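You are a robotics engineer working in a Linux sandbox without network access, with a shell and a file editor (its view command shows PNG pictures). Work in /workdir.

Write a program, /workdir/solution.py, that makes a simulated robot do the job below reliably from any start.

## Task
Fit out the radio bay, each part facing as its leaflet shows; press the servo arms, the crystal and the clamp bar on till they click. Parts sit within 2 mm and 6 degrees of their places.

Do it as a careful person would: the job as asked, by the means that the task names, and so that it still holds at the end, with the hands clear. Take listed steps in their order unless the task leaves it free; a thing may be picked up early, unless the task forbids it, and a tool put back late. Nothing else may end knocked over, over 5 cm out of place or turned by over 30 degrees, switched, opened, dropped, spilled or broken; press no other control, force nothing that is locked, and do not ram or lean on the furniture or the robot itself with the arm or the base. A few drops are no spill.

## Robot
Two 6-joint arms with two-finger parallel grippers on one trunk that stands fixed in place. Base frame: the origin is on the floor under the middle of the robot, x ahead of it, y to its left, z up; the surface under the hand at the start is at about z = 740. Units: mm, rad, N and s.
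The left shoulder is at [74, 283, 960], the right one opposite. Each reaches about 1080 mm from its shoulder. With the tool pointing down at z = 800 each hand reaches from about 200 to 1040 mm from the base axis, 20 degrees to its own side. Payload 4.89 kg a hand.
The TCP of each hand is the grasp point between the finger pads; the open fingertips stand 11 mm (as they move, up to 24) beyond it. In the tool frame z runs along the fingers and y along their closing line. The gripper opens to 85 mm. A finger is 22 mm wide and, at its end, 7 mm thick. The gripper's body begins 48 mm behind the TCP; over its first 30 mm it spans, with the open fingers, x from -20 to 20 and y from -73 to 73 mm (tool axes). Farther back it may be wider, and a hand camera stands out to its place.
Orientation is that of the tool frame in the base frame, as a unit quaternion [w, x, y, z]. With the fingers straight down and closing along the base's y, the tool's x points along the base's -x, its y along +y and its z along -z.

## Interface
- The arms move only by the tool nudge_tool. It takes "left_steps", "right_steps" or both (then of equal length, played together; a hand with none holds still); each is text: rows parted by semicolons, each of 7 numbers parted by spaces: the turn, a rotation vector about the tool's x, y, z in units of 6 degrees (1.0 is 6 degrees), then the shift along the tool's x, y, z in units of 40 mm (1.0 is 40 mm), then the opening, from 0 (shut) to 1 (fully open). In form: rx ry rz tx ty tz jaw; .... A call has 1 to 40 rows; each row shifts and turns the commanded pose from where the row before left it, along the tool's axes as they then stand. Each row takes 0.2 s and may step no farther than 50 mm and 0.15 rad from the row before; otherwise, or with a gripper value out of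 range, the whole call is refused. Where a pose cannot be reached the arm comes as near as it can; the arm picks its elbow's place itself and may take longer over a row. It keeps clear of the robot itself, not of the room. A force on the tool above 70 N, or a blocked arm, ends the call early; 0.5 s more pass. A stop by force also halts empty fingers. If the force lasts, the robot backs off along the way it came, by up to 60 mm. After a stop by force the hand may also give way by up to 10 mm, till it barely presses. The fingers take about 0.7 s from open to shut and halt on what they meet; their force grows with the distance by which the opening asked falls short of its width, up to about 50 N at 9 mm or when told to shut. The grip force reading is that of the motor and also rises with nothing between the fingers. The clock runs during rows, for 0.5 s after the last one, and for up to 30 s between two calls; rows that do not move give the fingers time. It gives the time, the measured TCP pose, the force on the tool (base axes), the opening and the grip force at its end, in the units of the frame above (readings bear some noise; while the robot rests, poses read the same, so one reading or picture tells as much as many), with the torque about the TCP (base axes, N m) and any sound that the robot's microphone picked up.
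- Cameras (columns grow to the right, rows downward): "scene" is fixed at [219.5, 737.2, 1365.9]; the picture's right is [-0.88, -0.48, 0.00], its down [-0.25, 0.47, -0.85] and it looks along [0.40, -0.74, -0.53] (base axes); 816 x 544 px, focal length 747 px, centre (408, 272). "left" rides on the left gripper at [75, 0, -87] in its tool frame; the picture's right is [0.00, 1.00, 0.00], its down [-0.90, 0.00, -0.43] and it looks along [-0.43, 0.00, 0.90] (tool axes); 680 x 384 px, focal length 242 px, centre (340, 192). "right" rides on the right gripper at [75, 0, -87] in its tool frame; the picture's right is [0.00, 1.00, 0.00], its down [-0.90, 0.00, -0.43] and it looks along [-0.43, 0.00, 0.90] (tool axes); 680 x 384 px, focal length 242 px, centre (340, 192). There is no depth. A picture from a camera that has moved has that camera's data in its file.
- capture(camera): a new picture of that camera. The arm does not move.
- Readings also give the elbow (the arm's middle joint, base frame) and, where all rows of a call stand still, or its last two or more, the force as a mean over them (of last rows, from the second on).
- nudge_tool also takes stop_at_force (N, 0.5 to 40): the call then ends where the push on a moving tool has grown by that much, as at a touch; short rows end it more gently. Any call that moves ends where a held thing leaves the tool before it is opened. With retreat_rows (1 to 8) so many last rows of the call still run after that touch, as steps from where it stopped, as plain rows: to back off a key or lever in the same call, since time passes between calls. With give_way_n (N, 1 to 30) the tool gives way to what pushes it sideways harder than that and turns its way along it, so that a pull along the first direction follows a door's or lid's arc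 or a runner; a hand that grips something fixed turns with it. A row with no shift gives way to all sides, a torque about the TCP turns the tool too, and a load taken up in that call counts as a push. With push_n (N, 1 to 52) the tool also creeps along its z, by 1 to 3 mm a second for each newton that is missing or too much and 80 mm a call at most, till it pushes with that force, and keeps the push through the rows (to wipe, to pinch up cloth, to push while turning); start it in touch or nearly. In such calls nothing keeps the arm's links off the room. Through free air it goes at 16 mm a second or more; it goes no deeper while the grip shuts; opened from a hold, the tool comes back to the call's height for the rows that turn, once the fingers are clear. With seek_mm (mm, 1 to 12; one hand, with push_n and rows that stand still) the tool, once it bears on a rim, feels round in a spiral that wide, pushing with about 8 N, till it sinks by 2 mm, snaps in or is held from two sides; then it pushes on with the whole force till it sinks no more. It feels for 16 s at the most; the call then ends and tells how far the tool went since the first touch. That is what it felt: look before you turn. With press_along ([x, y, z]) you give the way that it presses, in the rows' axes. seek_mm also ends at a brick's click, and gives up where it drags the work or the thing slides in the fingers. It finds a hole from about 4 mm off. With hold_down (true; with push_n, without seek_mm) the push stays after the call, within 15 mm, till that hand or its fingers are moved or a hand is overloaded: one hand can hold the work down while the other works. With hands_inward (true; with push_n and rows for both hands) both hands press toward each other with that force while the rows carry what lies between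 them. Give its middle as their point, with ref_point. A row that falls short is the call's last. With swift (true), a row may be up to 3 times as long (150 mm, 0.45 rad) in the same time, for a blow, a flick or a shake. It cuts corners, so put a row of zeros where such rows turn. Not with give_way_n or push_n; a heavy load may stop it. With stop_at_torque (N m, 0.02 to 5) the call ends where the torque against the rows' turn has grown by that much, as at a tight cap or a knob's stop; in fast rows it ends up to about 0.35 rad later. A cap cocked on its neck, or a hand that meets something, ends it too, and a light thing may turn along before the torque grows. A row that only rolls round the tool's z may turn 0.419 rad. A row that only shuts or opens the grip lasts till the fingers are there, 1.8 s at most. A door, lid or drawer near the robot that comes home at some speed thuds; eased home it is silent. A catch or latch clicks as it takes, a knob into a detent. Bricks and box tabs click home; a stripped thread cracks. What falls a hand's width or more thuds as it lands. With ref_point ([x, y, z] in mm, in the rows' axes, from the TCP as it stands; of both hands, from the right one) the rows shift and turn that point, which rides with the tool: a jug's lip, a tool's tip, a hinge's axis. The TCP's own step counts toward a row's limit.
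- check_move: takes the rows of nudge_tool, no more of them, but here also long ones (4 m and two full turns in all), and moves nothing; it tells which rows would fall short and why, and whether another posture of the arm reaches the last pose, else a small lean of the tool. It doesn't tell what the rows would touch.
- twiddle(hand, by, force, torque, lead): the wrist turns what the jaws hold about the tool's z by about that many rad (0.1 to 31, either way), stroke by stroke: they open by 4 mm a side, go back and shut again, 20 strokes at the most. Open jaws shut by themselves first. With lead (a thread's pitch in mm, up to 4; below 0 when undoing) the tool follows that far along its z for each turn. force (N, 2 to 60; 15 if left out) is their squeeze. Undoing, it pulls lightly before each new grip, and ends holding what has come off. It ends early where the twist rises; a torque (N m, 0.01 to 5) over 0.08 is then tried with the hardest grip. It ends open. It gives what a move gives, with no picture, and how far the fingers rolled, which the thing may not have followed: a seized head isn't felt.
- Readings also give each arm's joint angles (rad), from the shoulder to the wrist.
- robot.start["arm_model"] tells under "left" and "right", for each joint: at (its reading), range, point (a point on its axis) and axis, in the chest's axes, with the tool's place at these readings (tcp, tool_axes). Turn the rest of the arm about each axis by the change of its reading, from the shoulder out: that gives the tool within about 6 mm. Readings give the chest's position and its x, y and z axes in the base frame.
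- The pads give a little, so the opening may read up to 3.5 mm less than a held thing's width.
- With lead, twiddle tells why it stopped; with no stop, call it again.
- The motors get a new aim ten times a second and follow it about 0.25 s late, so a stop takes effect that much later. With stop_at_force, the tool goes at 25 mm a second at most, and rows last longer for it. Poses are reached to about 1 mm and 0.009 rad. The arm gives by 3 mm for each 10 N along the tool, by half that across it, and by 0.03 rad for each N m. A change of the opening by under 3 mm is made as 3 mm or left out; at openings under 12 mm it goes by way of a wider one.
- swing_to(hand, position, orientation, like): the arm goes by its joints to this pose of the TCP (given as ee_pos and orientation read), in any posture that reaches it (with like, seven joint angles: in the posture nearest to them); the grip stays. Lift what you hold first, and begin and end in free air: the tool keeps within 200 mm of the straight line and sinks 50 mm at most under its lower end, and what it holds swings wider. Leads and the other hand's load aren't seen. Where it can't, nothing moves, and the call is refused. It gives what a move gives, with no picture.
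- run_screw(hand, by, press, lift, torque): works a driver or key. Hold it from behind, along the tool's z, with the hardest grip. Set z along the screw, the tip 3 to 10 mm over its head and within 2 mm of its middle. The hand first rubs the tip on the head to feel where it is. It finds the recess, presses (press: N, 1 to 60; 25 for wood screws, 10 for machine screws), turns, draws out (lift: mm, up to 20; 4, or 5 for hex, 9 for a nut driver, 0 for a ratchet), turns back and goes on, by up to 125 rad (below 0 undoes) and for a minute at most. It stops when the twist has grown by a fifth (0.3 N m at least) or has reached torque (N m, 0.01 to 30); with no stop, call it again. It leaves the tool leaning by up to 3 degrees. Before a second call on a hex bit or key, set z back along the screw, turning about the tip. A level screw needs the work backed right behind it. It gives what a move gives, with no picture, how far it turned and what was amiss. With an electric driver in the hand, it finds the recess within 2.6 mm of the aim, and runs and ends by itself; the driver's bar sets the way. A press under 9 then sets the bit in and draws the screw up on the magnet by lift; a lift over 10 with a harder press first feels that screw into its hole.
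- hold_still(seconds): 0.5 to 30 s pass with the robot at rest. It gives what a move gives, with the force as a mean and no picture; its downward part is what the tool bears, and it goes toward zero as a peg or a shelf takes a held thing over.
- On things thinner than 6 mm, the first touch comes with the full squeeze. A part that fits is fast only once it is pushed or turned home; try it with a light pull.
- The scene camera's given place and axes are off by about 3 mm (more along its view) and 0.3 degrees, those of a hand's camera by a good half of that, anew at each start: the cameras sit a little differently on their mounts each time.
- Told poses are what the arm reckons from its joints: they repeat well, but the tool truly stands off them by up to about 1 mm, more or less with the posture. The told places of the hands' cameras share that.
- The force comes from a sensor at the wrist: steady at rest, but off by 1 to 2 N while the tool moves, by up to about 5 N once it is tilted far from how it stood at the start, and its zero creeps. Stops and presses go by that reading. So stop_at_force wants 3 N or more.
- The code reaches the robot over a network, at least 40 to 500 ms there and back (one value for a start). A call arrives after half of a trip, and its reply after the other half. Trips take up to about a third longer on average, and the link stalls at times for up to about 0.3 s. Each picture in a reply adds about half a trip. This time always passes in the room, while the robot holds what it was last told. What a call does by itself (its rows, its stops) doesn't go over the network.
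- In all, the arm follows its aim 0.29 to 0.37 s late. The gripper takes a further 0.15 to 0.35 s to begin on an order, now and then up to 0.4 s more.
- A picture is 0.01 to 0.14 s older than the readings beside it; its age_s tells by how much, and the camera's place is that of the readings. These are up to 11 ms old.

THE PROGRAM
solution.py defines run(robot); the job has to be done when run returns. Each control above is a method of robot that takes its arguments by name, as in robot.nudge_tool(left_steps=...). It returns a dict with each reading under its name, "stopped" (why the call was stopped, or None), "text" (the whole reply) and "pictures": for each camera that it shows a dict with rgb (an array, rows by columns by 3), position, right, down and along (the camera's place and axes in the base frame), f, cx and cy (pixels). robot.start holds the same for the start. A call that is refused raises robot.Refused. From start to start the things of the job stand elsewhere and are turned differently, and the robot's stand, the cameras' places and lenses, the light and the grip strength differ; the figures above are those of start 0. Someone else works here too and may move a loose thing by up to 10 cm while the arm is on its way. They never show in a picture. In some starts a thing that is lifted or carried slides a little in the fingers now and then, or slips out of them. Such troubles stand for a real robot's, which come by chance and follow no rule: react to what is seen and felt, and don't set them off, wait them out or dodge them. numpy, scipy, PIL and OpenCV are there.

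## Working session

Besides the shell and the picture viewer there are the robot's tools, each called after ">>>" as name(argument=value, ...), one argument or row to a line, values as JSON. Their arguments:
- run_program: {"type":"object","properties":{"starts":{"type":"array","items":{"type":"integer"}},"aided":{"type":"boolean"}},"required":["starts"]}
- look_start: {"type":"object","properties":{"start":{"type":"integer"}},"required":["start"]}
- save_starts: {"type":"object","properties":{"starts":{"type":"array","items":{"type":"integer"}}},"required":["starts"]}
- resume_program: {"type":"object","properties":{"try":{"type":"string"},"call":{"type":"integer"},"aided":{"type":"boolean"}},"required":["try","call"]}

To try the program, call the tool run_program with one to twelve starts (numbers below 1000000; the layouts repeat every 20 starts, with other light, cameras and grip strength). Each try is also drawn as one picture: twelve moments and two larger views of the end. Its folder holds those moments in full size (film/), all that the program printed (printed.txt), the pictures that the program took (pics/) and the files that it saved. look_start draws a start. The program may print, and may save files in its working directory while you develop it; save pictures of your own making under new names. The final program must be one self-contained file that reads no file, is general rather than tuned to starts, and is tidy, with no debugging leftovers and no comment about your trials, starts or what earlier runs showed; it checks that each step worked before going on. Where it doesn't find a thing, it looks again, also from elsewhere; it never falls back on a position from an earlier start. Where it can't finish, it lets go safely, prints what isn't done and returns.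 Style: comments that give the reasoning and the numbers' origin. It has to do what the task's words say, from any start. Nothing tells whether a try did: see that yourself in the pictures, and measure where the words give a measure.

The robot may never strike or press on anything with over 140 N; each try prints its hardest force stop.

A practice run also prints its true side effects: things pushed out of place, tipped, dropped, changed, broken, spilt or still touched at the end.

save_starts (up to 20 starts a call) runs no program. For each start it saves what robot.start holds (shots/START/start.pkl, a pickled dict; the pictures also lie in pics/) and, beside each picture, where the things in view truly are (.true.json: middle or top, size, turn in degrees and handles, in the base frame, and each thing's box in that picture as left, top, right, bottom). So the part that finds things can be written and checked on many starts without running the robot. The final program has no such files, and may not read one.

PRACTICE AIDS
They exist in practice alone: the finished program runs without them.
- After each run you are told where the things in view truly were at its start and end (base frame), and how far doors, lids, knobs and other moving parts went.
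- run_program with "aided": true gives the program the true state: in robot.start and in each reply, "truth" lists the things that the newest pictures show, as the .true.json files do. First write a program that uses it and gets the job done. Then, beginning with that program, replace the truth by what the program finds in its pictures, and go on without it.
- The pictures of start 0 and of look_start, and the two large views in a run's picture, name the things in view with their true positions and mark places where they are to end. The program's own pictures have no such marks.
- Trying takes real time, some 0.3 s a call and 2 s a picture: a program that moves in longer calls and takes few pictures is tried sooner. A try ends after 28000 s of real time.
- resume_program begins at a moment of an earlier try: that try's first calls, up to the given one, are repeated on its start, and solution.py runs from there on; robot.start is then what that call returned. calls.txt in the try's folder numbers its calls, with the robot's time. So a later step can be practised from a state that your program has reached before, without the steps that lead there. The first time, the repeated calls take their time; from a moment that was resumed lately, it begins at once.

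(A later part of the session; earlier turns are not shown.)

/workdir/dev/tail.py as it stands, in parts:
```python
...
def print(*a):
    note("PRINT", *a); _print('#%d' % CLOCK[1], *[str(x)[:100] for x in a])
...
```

View /workdir/dev/m1.png

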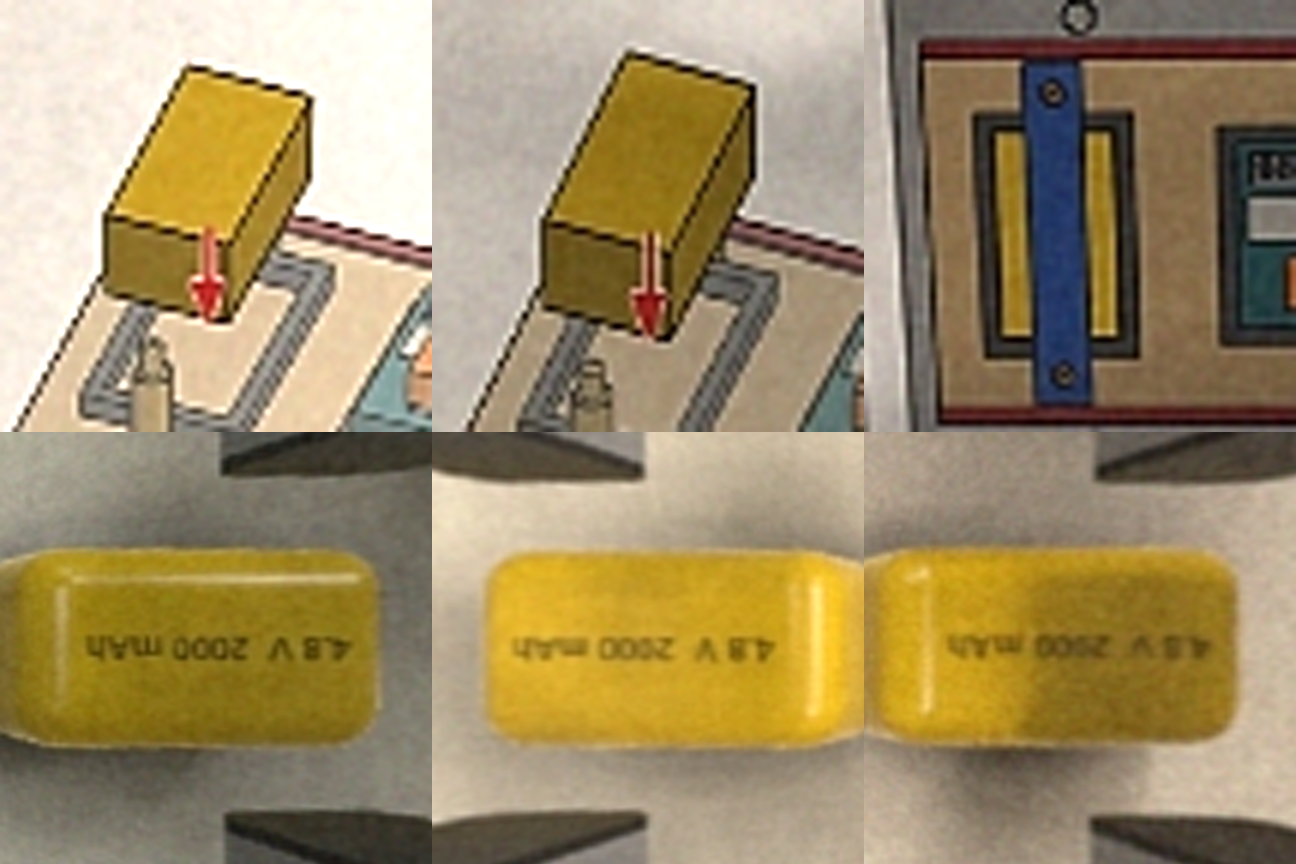

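>>> run_program(
  starts=[300,303,304,309,312,315,316,317,318,319],
)

```text
start 300: the program ran to its end; ended at 503 s after 260 calls; force stops 0; side effects: none; picture: runs/027_start300/film.png
truly, at the start (base frame, mm): radio bay middle [734.0, 41.0, 781.0], turned -94.0 degrees; standard servo middle [649.0, 327.0, 762.0], turned 139.0 degrees; standard servo middle [723.0, 224.0, 762.0], turned 127.0 degrees; standard servo middle [734.0, 358.0, 762.0], turned 69.0 degrees; radio receiver middle [768.0, -197.0, 750.0], turned 164.0 degrees; receiver pack middle [594.0, -80.0, 754.0], turned 112.0 degrees; servo arm middle [525.0, 161.0, 765.0], turned -75.0 degrees; servo arm middle [535.0, 127.0, 765.0], turned -75.0 degrees; servo arm middle [544.0, 93.0, 765.0], turned -75.0 degrees; receiver crystal middle [613.0, 234.0, 743.0], turned 99.0 degrees; clamp bar middle [569.0, 1.0, 762.0], turned -75.0 degrees; green scrap tray middle [650.0, -310.0, 757.0], turned -90.0 degrees; spinner cone middle [690.0, -540.0, 894.0], turned -90.0 degrees; broken propeller middle [690.0, -533.0, 859.0], turned -90.0 degrees; drive plate middle [690.0, -540.0, 850.0], turned -90.0 degrees; small parts board middle [547.0, 81.0, 752.0], turned -75.0 degrees
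truly, at the end (base frame, mm): radio bay middle [734.0, 41.0, 781.0], turned -94.0 degrees; standard servo middle [733.0, 29.0, 779.0], turned -93.0 degrees; standard servo middle [728.0, -61.0, 779.0], turned -94.0 degrees; standard servo middle [731.0, -16.0, 779.0], turned 87.0 degrees; radio receiver middle [737.0, 79.0, 792.0], turned -93.0 degrees; receiver pack middle [740.0, 138.0, 796.0], turned 87.0 degrees; servo arm middle [743.0, 28.0, 802.0], turned -93.0 degrees; servo arm middle [721.0, -16.0, 802.0], turned -93.0 degrees; servo arm middle [738.0, -61.0, 802.0], turned -93.0 degrees; receiver crystal middle [725.0, 79.0, 805.0], turned 87.0 degrees; clamp bar middle [740.0, 138.0, 816.0], turned -93.0 degrees; spinner cone middle [690.0, -540.0, 894.0], turned -90.0 degrees; broken propeller middle [690.0, -533.0, 859.0], turned -90.0 degrees; drive plate middle [690.0, -540.0, 850.0], turned -90.0 degrees; motor test stand middle [690.0, -540.0, 818.0], turned -90.0 degrees; green scrap tray middle [650.0, -310.0, 757.0], turned -90.0 degrees
The radio bay is fitted out.

start 303: the program ran to its end; ended at 634 s after 303 calls; force stops 0; side effects: none; picture: runs/027_start303/film.png
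truly, at the start (base frame, mm): radio bay middle [657.0, 22.0, 781.0], turned -88.0 degrees; standard servo middle [432.0, 176.0, 762.0], turned 133.0 degrees; standard servo middle [544.0, 213.0, 762.0], turned -133.0 degrees; standard servo middle [675.0, 294.0, 762.0], turned 88.0 degrees; radio receiver middle [654.0, -179.0, 750.0], turned 51.0 degrees; receiver pack middle [383.0, -66.0, 754.0], turned -160.0 degrees; servo arm middle [526.0, 111.0, 765.0], turned -89.0 degrees; servo arm middle [527.0, 76.0, 765.0], turned -89.0 degrees; servo arm middle [527.0, 41.0, 765.0], turned -89.0 degrees; receiver crystal middle [783.0, -217.0, 743.0], turned 135.0 degrees; clamp bar middle [528.0, -54.0, 762.0], turned -89.0 degrees; green scrap tray middle [600.0, -360.0, 757.0], turned -90.0 degrees; spinner cone middle [640.0, -590.0, 894.0], turned -90.0 degrees; leaflet middle [881.0, 63.0, 873.0], turned -91.0 degrees; small parts board middle [527.0, 29.0, 752.0], turned -89.0 degrees; broken propeller middle [640.0, -583.0, 859.0], turned -90.0 degrees
truly, at the end (base frame, mm): radio bay middle [657.0, 22.0, 781.0], turned -88.0 degrees; standard servo middle [660.0, -80.0, 779.0], turned -88.0 degrees; standard servo middle [659.0, -35.0, 779.0], turned 92.0 degrees; standard servo middle [658.0, 10.0, 779.0], turned -88.0 degrees; radio receiver middle [656.0, 59.0, 792.0], turned -88.0 degrees; receiver pack middle [654.0, 118.0, 796.0], turned -88.0 degrees; servo arm middle [668.0, 10.0, 802.0], turned -89.0 degrees; servo arm middle [649.0, -35.0, 802.0], turned -88.0 degrees; servo arm middle [670.0, -79.0, 802.0], turned -88.0 degrees; receiver crystal middle [644.0, 59.0, 805.0], turned 92.0 degrees; clamp bar middle [654.0, 119.0, 816.0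], turned -88.0 degrees; spinner cone middle [640.0, -590.0, 894.0], turned -90.0 degrees; broken propeller middle [640.0, -583.0, 859.0], turned -90.0 degrees; drive plate middle [640.0, -590.0, 850.0], turned -90.0 degrees; green scrap tray middle [600.0, -360.0, 757.0], turned -90.0 degrees; motor test stand middle [640.0, -590.0, 818.0], turned -90.0 degrees
Trouble with a pack: the pack isn't where it was.
The radio bay is fitted out.

start 304: the program ran to its end; ended at 666 s after 305 calls; force stops 0; side effects: none; picture: runs/027_start304/film.png
truly, at the start (base frame, mm): radio bay middle [713.0, -64.0, 781.0], turned -92.0 degrees; standard servo middle [673.0, 241.0, 762.0], turned 23.0 degrees; standard servo middle [669.0, 128.0, 762.0], turned -116.0 degrees; standard servo middle [876.0, 182.0, 762.0], turned 89.0 degrees; radio receiver middle [551.0, -328.0, 750.0], turned 78.0 degrees; receiver pack middle [556.0, -255.0, 754.0], turned -1.0 degrees; servo arm middle [513.0, -3.0, 765.0], turned -69.0 degrees; servo arm middle [526.0, -35.0, 765.0], turned -69.0 degrees; servo arm middle [538.0, -68.0, 765.0], turned -69.0 degrees; receiver crystal middle [635.0, -364.0, 743.0], turned 141.0 degrees; clamp bar middle [573.0, -156.0, 762.0], turned -69.0 degrees; small parts board middle [543.0, -80.0, 752.0], turned -69.0 degrees; green scrap tray middle [650.0, -460.0, 757.0], turned -90.0 degrees; leaflet middle [918.0, -80.0, 873.0], turned -84.0 degrees; spinner cone middle [690.0, -690.0, 894.0], turned -90.0 degrees; broken propeller middle [690.0, -683.0, 859.0], turned -90.0 degrees
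truly, at the end (base frame, mm): radio bay middle [713.0, -64.0, 781.0], turned -92.0 degrees; standard servo middle [711.0, -120.0, 779.0], turned 88.0 degrees; standard servo middle [713.0, -75.0, 779.0], turned -92.0 degrees; standard servo middle [710.0, -166.0, 779.0], turned -92.0 degrees; radio receiver middle [715.0, -25.0, 792.0], turned -92.0 degrees; receiver pack middle [718.0, 33.0, 796.0], turned 88.0 degrees; servo arm middle [723.0, -76.0, 802.0], turned -92.0 degrees; servo arm middle [701.0, -120.0, 802.0], turned -92.0 degrees; servo arm middle [720.0, -166.0, 802.0], turned -92.0 degrees; receiver crystal middle [703.0, -25.0, 805.0], turned 87.0 degrees; clamp bar middle [717.0, 33.0, 816.0], turned -93.0 degrees; green scrap tray middle [650.0, -460.0, 757.0], turned -90.0 degrees; folded blue t-shirt middle [620.0, 643.0, 771.0], turned -89.0 degrees; broken propeller middle [690.0, -683.0, 859.0], turned -90.0 degrees; drive plate middle [690.0, -690.0, 850.0], turned -90.0 degrees; folded blue t-shirt middle [623.0, 647.0, 750.0], turned -91.0 degrees
Trouble with a receiver: the receiver isn't where it was.
The radio bay is fitted out.

start 309: the program ran to its end; ended at 609 s after 299 calls; force stops 0; side effects: none; picture: runs/027_start309/film.png
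truly, at the start (base frame, mm): radio bay middle [690.0, 102.0, 781.0], turned -89.0 degrees; standard servo middle [575.0, 474.0, 762.0], turned 8.0 degrees; standard servo middle [420.0, 355.0, 762.0], turned 138.0 degrees; standard servo middle [419.0, 134.0, 762.0], turned -5.0 degrees; radio receiver middle [569.0, 8.0, 750.0], turned 72.0 degrees; receiver pack middle [388.0, -2.0, 754.0], turned 159.0 degrees; servo arm middle [537.0, 271.0, 765.0], turned -96.0 degrees; servo arm middle [534.0, 236.0, 765.0], turned -96.0 degrees; servo arm middle [531.0, 201.0, 765.0], turned -96.0 degrees; receiver crystal middle [586.0, 209.0, 748.0], turned -6.0 degrees; clamp bar middle [521.0, 107.0, 762.0], turned -96.0 degrees; small parts board middle [529.0, 189.0, 752.0], turned -96.0 degrees; green scrap tray middle [600.0, -260.0, 757.0], turned -90.0 degrees; leaflet middle [886.0, 127.0, 873.0], turned -88.0 degrees
truly, at the end (base frame, mm): radio bay middle [690.0, 102.0, 781.0], turned -89.0 degrees; standard servo middle [691.0, 90.0, 779.0], turned -89.0 degrees; standard servo middle [691.0, 45.0, 779.0], turned 90.0 degrees; standard servo middle [691.0, 1.0, 779.0], turned -89.0 degrees; radio receiver middle [690.0, 141.0, 792.0], turned -90.0 degrees; receiver pack middle [690.0, 199.0, 796.0], turned 91.0 degrees; servo arm middle [701.0, 90.0, 802.0], turned -87.0 degrees; servo arm middle [681.0, 45.0, 802.0], turned -89.0 degrees; servo arm middle [701.0, 1.0, 802.0], turned -89.0 degrees; receiver crystal middle [678.0, 141.0, 805.0], turned -90.0 degrees; clamp bar middle [689.0, 199.0, 816.0], turned -90.0 degrees; spinner cone middle [640.0, -490.0, 894.0], turned -90.0 degrees; broken propeller middle [640.0, -483.0, 859.0], turned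 -90.0 degrees; drive plate middle [640.0, -490.0, 850.0], turned -90.0 degrees; motor test stand middle [640.0, -490.0, 818.0], turned -90.0 degrees; green scrap tray middle [600.0, -260.0, 757.0], turned -90.0 degrees
Trouble with a servo: the left hand was stopped: stopped in row 2 (left hand): the held thing left the tool; the commanded pose is now the measured one.
The radio bay is fitted out.

start 312: the program ran to its end; ended at 553 s after 265 calls; force stops 0; side effects: none; picture: runs/027_start312/film.png
truly, at the start (base frame, mm): radio bay middle [647.0, -104.0, 781.0], turned -93.0 degrees; standard servo middle [556.0, 220.0, 762.0], turned 83.0 degrees; standard servo middle [637.0, 231.0, 762.0], turned -100.0 degrees; standard servo middle [571.0, 138.0, 762.0], turned -97.0 degrees; radio receiver middle [440.0, -218.0, 750.0], turned -148.0 degrees; receiver pack middle [501.0, -86.0, 754.0], turned -39.0 degrees; servo arm middle [461.0, 163.0, 765.0], turned -84.0 degrees; servo arm middle [465.0, 128.0, 765.0], turned -84.0 degrees; servo arm middle [469.0, 94.0, 765.0], turned -84.0 degrees; receiver crystal middle [504.0, 138.0, 751.0], turned -101.0 degrees; clamp bar middle [479.0, -1.0, 762.0], turned -84.0 degrees; spinner cone middle [640.0, -590.0, 894.0], turned -90.0 degrees; green scrap tray middle [600.0, -360.0, 757.0], turned -90.0 degrees; broken propeller middle [640.0, -583.0, 859.0], turned -90.0 degrees; drive plate middle [640.0, -590.0, 850.0], turned -90.0 degrees; small parts board middle [470.0, 81.0, 752.0], turned -84.0 degrees
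truly, at the end (base frame, mm): radio bay middle [647.0, -104.0, 781.0], turned -93.0 degrees; standard servo middle [643.0, -206.0, 779.0], turned -93.0 degrees; standard servo middle [646.0, -116.0, 779.0], turned -92.0 degrees; standard servo middle [645.0, -161.0, 779.0], turned 87.0 degrees; radio receiver middle [649.0, -66.0, 792.0], turned -92.0 degrees; receiver pack middle [651.0, -7.0, 796.0], turned -92.0 degrees; servo arm middle [656.0, -116.0, 802.0], turned -92.0 degrees; servo arm middle [635.0, -160.0, 802.0], turned -92.0 degrees; servo arm middle [653.0, -206.0, 802.0], turned -91.0 degrees; receiver crystal middle [637.0, -65.0, 805.0], turned -92.0 degrees; clamp bar middle [651.0, -7.0, 816.0], turned -92.0 degrees; broken propeller middle [640.0, -583.0, 859.0], turned -90.0 degrees; green scrap tray middle [600.0, -360.0, 757.0], turned -90.0 degrees; motor test stand middle [640.0, -590.0, 818.0], turned -90.0 degrees; folded blue t-shirt middle [570.0, 743.0, 771.0], turned -89.0 degrees; folded blue t-shirt middle [573.0, 747.0, 750.0], turned -91.0 degrees
The radio bay is fitted out.

start 315: the program ran to its end; ended at 577 s after 295 calls; force stops 0; side effects: none; picture: runs/027_start315/film.png
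truly, at the start (base frame, mm): radio bay middle [657.0, 48.0, 781.0], turned -91.0 degrees; standard servo middle [574.0, 313.0, 762.0], turned -103.0 degrees; standard servo middle [692.0, 226.0, 762.0], turned 87.0 degrees; standard servo middle [419.0, 289.0, 762.0], turned -62.0 degrees; radio receiver middle [620.0, -222.0, 750.0], turned -53.0 degrees; receiver pack middle [380.0, 58.0, 754.0], turned 161.0 degrees; servo arm middle [509.0, 70.0, 765.0], turned -91.0 degrees; servo arm middle [508.0, 35.0, 765.0], turned -91.0 degrees; servo arm middle [507.0, 0.0, 765.0], turned -91.0 degrees; receiver crystal middle [720.0, -212.0, 743.0], turned -21.0 degrees; clamp bar middle [506.0, -95.0, 762.0], turned -91.0 degrees; green scrap tray middle [600.0, -360.0, 757.0], turned -90.0 degrees; leaflet middle [888.0, -111.0, 873.0], turned -89.0 degrees; small parts board middle [507.0, -13.0, 752.0], turned -91.0 degrees; spinner cone middle [640.0, -590.0, 894.0], turned -90.0 degrees; broken propeller middle [640.0, -583.0, 859.0], turned -90.0 degrees
truly, at the end (base frame, mm): radio bay middle [657.0, 48.0, 781.0], turned -91.0 degrees; standard servo middle [657.0, 36.0, 779.0], turned -91.0 degrees; standard servo middle [655.0, -54.0, 779.0], turned -91.0 degrees; standard servo middle [656.0, -9.0, 779.0], turned 88.0 degrees; radio receiver middle [658.0, 86.0, 792.0], turned -91.0 degrees; receiver pack middle [659.0, 145.0, 796.0], turned 89.0 degrees; servo arm middle [667.0, 36.0, 802.0], turned -91.0 degrees; servo arm middle [646.0, -9.0, 802.0], turned -92.0 degrees; servo arm middle [665.0, -54.0, 802.0], turned -91.0 degrees; receiver crystal middle [646.0, 87.0, 805.0], turned -92.0 degrees; clamp bar middle [660.0, 145.0, 816.0],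 turned -91.0 degrees; spinner cone middle [640.0, -590.0, 894.0], turned -90.0 degrees; broken propeller middle [640.0, -583.0, 859.0], turned -90.0 degrees; drive plate middle [640.0, -590.0, 850.0], turned -90.0 degrees; green scrap tray middle [600.0, -360.0, 757.0], turned -90.0 degrees; motor test stand middle [640.0, -590.0, 818.0], turned -90.0 degrees
Trouble with a servo: the left hand was stopped: stopped in row 5 (left hand): the held thing left the tool; the commanded pose is now the measured one.
The radio bay is fitted out.

start 316: the program ran to its end; ended at 603 s after 262 calls; force stops 0; side effects: none; picture: runs/027_start316/film.png
truly, at the start (base frame, mm): radio bay middle [659.0, -33.0, 781.0], turned 93.0 degrees; standard servo middle [583.0, 228.0, 762.0], turned -64.0 degrees; standard servo middle [654.0, 218.0, 762.0], turned 4.0 degrees; standard servo middle [516.0, 346.0, 762.0], turned -67.0 degrees; radio receiver middle [677.0, -220.0, 750.0], turned 160.0 degrees; receiver pack middle [376.0, -48.0, 754.0], turned -164.0 degrees; servo arm middle [484.0, 87.0, 765.0], turned -83.0 degrees; servo arm middle [489.0, 52.0, 765.0], turned -83.0 degrees; servo arm middle [493.0, 18.0, 765.0], turned -83.0 degrees; receiver crystal middle [630.0, 160.0, 743.0], turned -58.0 degrees; clamp bar middle [505.0, -77.0, 762.0], turned -83.0 degrees; green scrap tray middle [600.0, -360.0, 757.0], turned -90.0 degrees; spinner cone middle [640.0, -590.0, 894.0], turned -90.0 degrees; broken propeller middle [640.0, -583.0, 859.0], turned -90.0 degrees; drive plate middle [640.0, -590.0, 850.0], turned -90.0 degrees; small parts board middle [495.0, 5.0, 752.0], turned -83.0 degrees
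truly, at the end (base frame, mm): radio bay middle [659.0, -33.0, 781.0], turned 93.0 degrees; standard servo middle [654.0, 69.0, 779.0], turned 93.0 degrees; standard servo middle [659.0, -21.0, 779.0], turned 93.0 degrees; standard servo middle [656.0, 24.0, 779.0], turned -87.0 degrees; radio receiver middle [661.0, -71.0, 792.0], turned 93.0 degrees; receiver pack middle [664.0, -129.0, 796.0], turned -87.0 degrees; servo arm middle [649.0, -21.0, 802.0], turned -87.0 degrees; servo arm middle [666.0, 24.0, 802.0], turned -87.0 degrees; servo arm middle [644.0, 68.0, 802.0], turned -87.0 degrees; receiver crystal middle [673.0, -70.0, 805.0], turned -87.0 degrees; clamp bar middle [664.0, -130.0, 816.0], turned -87.0 degrees; spinner cone middle [640.0, -590.0, 894.0], turned -90.0 degrees; broken propeller middle [640.0, -583.0, 859.0], turned -90.0 degrees; drive plate middle [640.0, -590.0, 850.0], turned -90.0 degrees; green scrap tray middle [600.0, -360.0, 757.0], turned -90.0 degrees; motor test stand middle [640.0, -590.0, 818.0], turned -90.0 degrees
The radio bay is fitted out.

start 317: the program ran to its end; ended at 531 s after 274 calls; force stops 0; side effects: none; picture: runs/027_start317/film.png
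truly, at the start (base frame, mm): radio bay middle [729.0, 111.0, 781.0], turned -84.0 degrees; standard servo middle [739.0, 319.0, 762.0], turned 88.0 degrees; standard servo middle [606.0, 220.0, 762.0], turned -22.0 degrees; standard servo middle [489.0, 191.0, 762.0], turned -76.0 degrees; radio receiver middle [663.0, -200.0, 750.0], turned 172.0 degrees; receiver pack middle [782.0, -106.0, 754.0], turned 170.0 degrees; servo arm middle [528.0, 109.0, 765.0], turned -97.0 degrees; servo arm middle [524.0, 74.0, 765.0], turned -97.0 degrees; servo arm middle [520.0, 39.0, 765.0], turned -97.0 degrees; receiver crystal middle [619.0, 31.0, 743.0], turned 162.0 degrees; clamp bar middle [509.0, -55.0, 762.0], turned -97.0 degrees; green scrap tray middle [650.0, -310.0, 757.0], turned -90.0 degrees; small parts board middle [518.0, 27.0, 752.0], turned -97.0 degrees; leaflet middle [937.0, 72.0, 873.0], turned -88.0 degrees; spinner cone middle [690.0, -540.0, 894.0], turned -90.0 degrees
truly, at the end (base frame, mm): radio bay middle [729.0, 111.0, 781.0], turned -84.0 degrees; standard servo middle [735.0, 54.0, 779.0], turned 96.0 degrees; standard servo middle [740.0, 9.0, 779.0], turned -84.0 degrees; standard servo middle [730.0, 99.0, 779.0], turned -84.0 degrees; radio receiver middle [725.0, 149.0, 792.0], turned -84.0 degrees; receiver pack middle [718.0, 207.0, 796.0], turned 97.0 degrees; servo arm middle [740.0, 100.0, 802.0], turned -84.0 degrees; servo arm middle [725.0, 53.0, 802.0], turned -84.0 degrees; servo arm middle [750.0, 10.0, 802.0], turned -84.0 degrees; receiver crystal middle [713.0, 148.0, 805.0], turned 96.0 degrees; clamp bar middle [718.0, 207.0, 816.0], turned -84.0 degrees; broken propeller middle [690.0, -533.0, 859.0], turned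 -90.0 degrees; motor test stand middle [690.0, -540.0, 818.0], turned -90.0 degrees; green scrap tray middle [650.0, -310.0, 757.0], turned -90.0 degrees
The radio bay is fitted out.

start 318: the program ran to its end; ended at 491 s after 259 calls; force stops 0; side effects: none; picture: runs/027_start318/film.png
truly, at the start (base frame, mm): radio bay middle [705.0, 107.0, 781.0], turned -90.0 degrees; standard servo middle [541.0, 332.0, 762.0], turned 84.0 degrees; standard servo middle [391.0, 121.0, 762.0], turned -19.0 degrees; standard servo middle [526.0, 225.0, 762.0], turned 153.0 degrees; radio receiver middle [679.0, -174.0, 750.0], turned 90.0 degrees; receiver pack middle [627.0, -105.0, 754.0], turned -122.0 degrees; servo arm middle [510.0, 155.0, 765.0], turned -90.0 degrees; servo arm middle [510.0, 120.0, 765.0], turned -90.0 degrees; servo arm middle [510.0, 85.0, 765.0], turned -90.0 degrees; receiver crystal middle [611.0, 19.0, 743.0], turned 9.0 degrees; clamp bar middle [510.0, -10.0, 762.0], turned -90.0 degrees; green scrap tray middle [600.0, -310.0, 757.0], turned -90.0 degrees; small parts board middle [510.0, 72.0, 752.0], turned -90.0 degrees; leaflet middle [890.0, 153.0, 873.0], turned -90.0 degrees; spinner cone middle [640.0, -540.0, 894.0], turned -90.0 degrees; broken propeller middle [640.0, -533.0, 859.0], turned -90.0 degrees
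truly, at the end (base frame, mm): radio bay middle [705.0, 107.0, 781.0], turned -90.0 degrees; standard servo middle [705.0, 95.0, 779.0], turned -90.0 degrees; standard servo middle [706.0, 5.0, 779.0], turned -90.0 degrees; standard servo middle [706.0, 50.0, 779.0], turned 90.0 degrees; radio receiver middle [706.0, 145.0, 792.0], turned -90.0 degrees; receiver pack middle [705.0, 205.0, 796.0], turned -90.0 degrees; servo arm middle [715.0, 95.0, 802.0], turned -90.0 degrees; servo arm middle [696.0, 50.0, 802.0], turned -91.0 degrees; servo arm middle [716.0, 5.0, 802.0], turned -91.0 degrees; receiver crystal middle [694.0, 145.0, 805.0], turned 88.0 degrees; clamp bar middle [705.0, 204.0, 816.0], turned -90.0 degrees; spinner cone middle [640.0, -540.0, 894.0], turned -90.0 degrees; broken propeller middle [640.0, -533.0, 859.0], turned -90.0 degrees; drive plate middle [640.0, -540.0, 850.0], turned -90.0 degrees; motor test stand middle [640.0, -540.0, 818.0], turned -90.0 degrees; green scrap tray middle [600.0, -310.0, 757.0], turned -90.0 degrees
The radio bay is fitted out.

start 319: the program ran to its end; ended at 516 s after 259 calls; force stops 0; side effects: none; picture: runs/027_start319/film.png
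truly, at the start (base frame, mm): radio bay middle [678.0, -94.0, 781.0], turned -95.0 degrees; standard servo middle [746.0, 212.0, 762.0], turned -162.0 degrees; standard servo middle [549.0, 226.0, 762.0], turned -153.0 degrees; standard servo middle [656.0, 148.0, 762.0], turned 157.0 degrees; receiver pack middle [486.0, -248.0, 754.0], turned -73.0 degrees; servo arm middle [506.0, -11.0, 765.0], turned -88.0 degrees; servo arm middle [507.0, -46.0, 765.0], turned -88.0 degrees; servo arm middle [509.0, -81.0, 765.0], turned -88.0 degrees; receiver crystal middle [517.0, 94.0, 743.0], turned -67.0 degrees; clamp bar middle [512.0, -176.0, 762.0], turned -88.0 degrees; green scrap tray middle [600.0, -460.0, 757.0], turned -90.0 degrees; spinner cone middle [640.0, -690.0, 894.0], turned -90.0 degrees; broken propeller middle [640.0, -683.0, 859.0], turned -90.0 degrees; drive plate middle [640.0, -690.0, 850.0], turned -90.0 degrees; motor test stand middle [640.0, -690.0, 818.0], turned -90.0 degrees; leaflet middle [889.0, -690.0, 873.0], turned -90.0 degrees
truly, at the end (base frame, mm): radio bay middle [678.0, -94.0, 781.0], turned -95.0 degrees; standard servo middle [673.0, -150.0, 779.0], turned 85.0 degrees; standard servo middle [677.0, -106.0, 779.0], turned -95.0 degrees; standard servo middle [669.0, -195.0, 779.0], turned -95.0 degrees; radio receiver middle [682.0, -56.0, 792.0], turned -95.0 degrees; receiver pack middle [687.0, 3.0, 796.0], turned -95.0 degrees; servo arm middle [687.0, -107.0, 802.0], turned -96.0 degrees; servo arm middle [663.0, -149.0, 802.0], turned -96.0 degrees; servo arm middle [679.0, -196.0, 802.0], turned -95.0 degrees; receiver crystal middle [670.0, -55.0, 805.0], turned -95.0 degrees; clamp bar middle [687.0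, 3.0, 816.0], turned -95.0 degrees; green scrap tray middle [600.0, -460.0, 757.0], turned -90.0 degrees; spinner cone middle [640.0, -690.0, 894.0], turned -90.0 degrees; broken propeller middle [640.0, -683.0, 859.0], turned -90.0 degrees; folded blue t-shirt middle [570.0, 643.0, 771.0], turned -89.0 degrees; drive plate middle [640.0, -690.0, 850.0], turned -90.0 degrees
The radio bay is fitted out.
```

```bash
cd /workdir; cat runs/027_start315/printed.txt | cut -c1-200; grep -c . runs/027_start315/calls.txt; grep -il "snap" runs/027_start315/calls.txt; sed -n 40,46p runs/027_start315/calls.txt | cut -c1-200
cat > dev/measure.py <<'EOF'
import numpy as np
# start: bay; servos; receiver; pack; arms; crystal; bar  (x y yaw), copied from the reported end states
D="""301 666 -92 -87; 667 -104 -87,669 -149 93,672 -194 -87; 664 -54 -87; 661 5 93; 677 -104 -85,659 -150 -87,682 -193 -86; 652 -55 93; 660 5 -87
302 695 -6 -87; 699 -63 93,696 -17 -87,701 -107 -87; 694 32 -87; 690 91 -87; 706 -17 -88,689 -63 -87,711 -107 -87; 682 31 -89; 690 91 -87
305 702 72 -88; 703 61 -88,704 15 92,706 -29 -88; 702 110 -88; 699 169 91; 713 61 -88,694 15 -89,716 -29 -88; 690 110 92; 699 169 -88
306 731 123 -78; 743 67 102,753 23 -78,734 111 -78; 723 160 -78; 711 218 -79; 744 113 -80,734 65 -78,763 25 -78; 712 157 -78; 710 217 -78
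307 770 20 -90; 770 8 -90,770 -37 90,770 -82 -90; 770 58 -90; 770 117 90; 780 8 -91,760 -37 -90,780 -82 -90; 758 58 90; 770 117 -90
308 715 -70 -83; 728 -170 -83,722 -126 97,716 -81 -83; 710 -32 -83; 702 27 -82; 726 -80 -83,712 -127 -83,738 -169 -82; 698 -34 98; 702 27 -82
310 694 22 86; 698 79 -94,695 33 87,701 124 87; 692 -17 86; 688 -75 87; 685 34 -94,708 78 -95,691 124 -92; 704 -17 -92; 688 -75 -94
311 788 19 -92; 788 7 -92,786 -38 88,785 -83 -92; 790 57 -92; 792 116 88; 798 6 -92,777 -37 -92,795 -83 -92; 778 57 -94; 792 116 -92
313 691 -54 -95; 690 -66 -95,686 -111 85,682 -156 -95; 695 -16 -95; 700 42 85; 700 -67 -95,676 -110 -93,692 -157 -95; 683 -15 -95; 700 42 -95
314 692 70 -96; 686 14 84,691 58 -96,680 -31 -96; 696 108 -97; 703 167 84; 701 57 -98,676 15 -95,690 -32 -96; 685 109 83; 703 167 -97
300 734 41 -94; 733 29 -93,728 -61 -94,731 -16 87; 737 79 -93; 740 138 87; 743 28 -93,721 -16 -93,738 -61 -93; 725 79 87; 740 138 -93
303 657 22 -88; 660 -80 -88,659 -35 92,658 10 -88; 656 59 -88; 654 118 -88; 668 10 -89,649 -35 -88,670 -79 -88; 644 59 92; 654 119 -88
304 713 -64 -92; 711 -120 88,713 -75 -92,710 -166 -92; 715 -25 -92; 718 33 88; 723 -76 -92,701 -120 -92,720 -166 -92; 703 -25 87; 717 33 -93
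309 690 102 -89; 691 90 -89,691 45 90,691 1 -89; 690 141 -90; 690 199 91; 701 90 -87,681 45 -89,701 1 -89; 678 141 -90; 689 199 -90
312 647 -104 -93; 643 -206 -93,646 -116 -92,645 -161 87; 649 -66 -92; 651 -7 -92; 656 -116 -92,635 -160 -92,653 -206 -91; 637 -65 -92; 651 -7 -92
315 657 48 -91; 657 36 -91,655 -54 -91,656 -9 88; 658 86 -91; 659 145 89; 667 36 -91,646 -9 -92,665 -54 -91; 646 87 -92; 660 145 -91
316 659 -33 93; 654 69 93,659 -21 93,656 24 -87; 661 -71 93; 664 -129 -87; 649 -21 -87,666 24 -87,644 68 -87; 673 -70 -87; 664 -130 -87
317 729 111 -84; 735 54 96,740 9 -84,730 99 -84; 725 149 -84; 718 207 97; 740 100 -84,725 53 -84,750 10 -84; 713 148 96; 718 207 -84
318 705 107 -90; 705 95 -90,706 5 -90,706 50 90; 706 145 -90; 705 205 -90; 715 95 -90,696 50 -91,716 5 -90; 694 145 88; 705 204 -90
319 678 -94 -95; 673 -150 85,677 -106 -95,669 -195 -95; 682 -56 -95; 687 3 -95; 687 -107 -96,663 -149 -96,679 -196 -95; 670 -55 -95; 687 3 -95"""
S=[([(12,0,0),(57,0,180),(102,0,0)],360),([(-38,0,0)],360),([(-97,0,0)],180),([(12,10,0),(57,-10,0),(102,10,0)],180),([(-38,-12,0)],180),([(-97,0,0)],180)]
for l in D.split('\n'):
    k,l=l.split(' ',1); g=[[np.array(p.split(),float) for p in f.split(',')] for f in l.split(';')]; b=g[0][0]
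    a=np.radians(b[2]); R=np.array([[np.cos(a),np.sin(a)],[-np.sin(a),np.cos(a)]]); d=[];t=[]
    for ps,(seats,m) in zip(g[1:],S):
        for s in seats:
            p=min(ps,key=lambda p:np.linalg.norm(R@(p-b)[:2]-s[:2])); d.append(np.linalg.norm(R@(p-b)[:2]-s[:2])); t.append(abs((p[2]-b[2]-s[2]+m/2)%m-m/2))
    print(k,'%.1f mm %.0f deg'%(max(d),max(t)),end=' | ')
EOF
python dev/measure.py; cmp solution.py dev/solution_026.py && echo same
```

```text
Trouble with a servo: the left hand was stopped: stopped in row 5 (left hand): the held thing left the tool; the commanded pose is now the measured one.
The radio bay is fitted out.
295
40 87.4 s nudge_tool
41 87.4 s capture
42 89.4 s nudge_tool
43 90.8 s nudge_tool
44 92.3 s nudge_tool
45 93.6 s nudge_tool
46 96.0 s nudge_tool
301 0.9 mm 2 deg | 302 1.1 mm 2 deg | 305 1.4 mm 1 deg | 306 1.2 mm 2 deg | 307 0.0 mm 1 deg | 308 1.4 mm 1 deg | 310 1.3 mm 2 deg | 311 1.2 mm 2 deg | 313 0.8 mm 2 deg | 314 1.4 mm 2 deg | 300 1.3 mm 1 deg | 303 1.0 mm 1 deg | 304 1.6 mm 1 deg | 309 1.7 mm 2 deg | 312 1.4 mm 2 deg | 315 1.3 mm 1 deg | 316 0.9 mm 0 deg | 317 1.0 mm 1 deg | 318 1.0 mm 2 deg | 319 0.9 mm 1 deg | same
```

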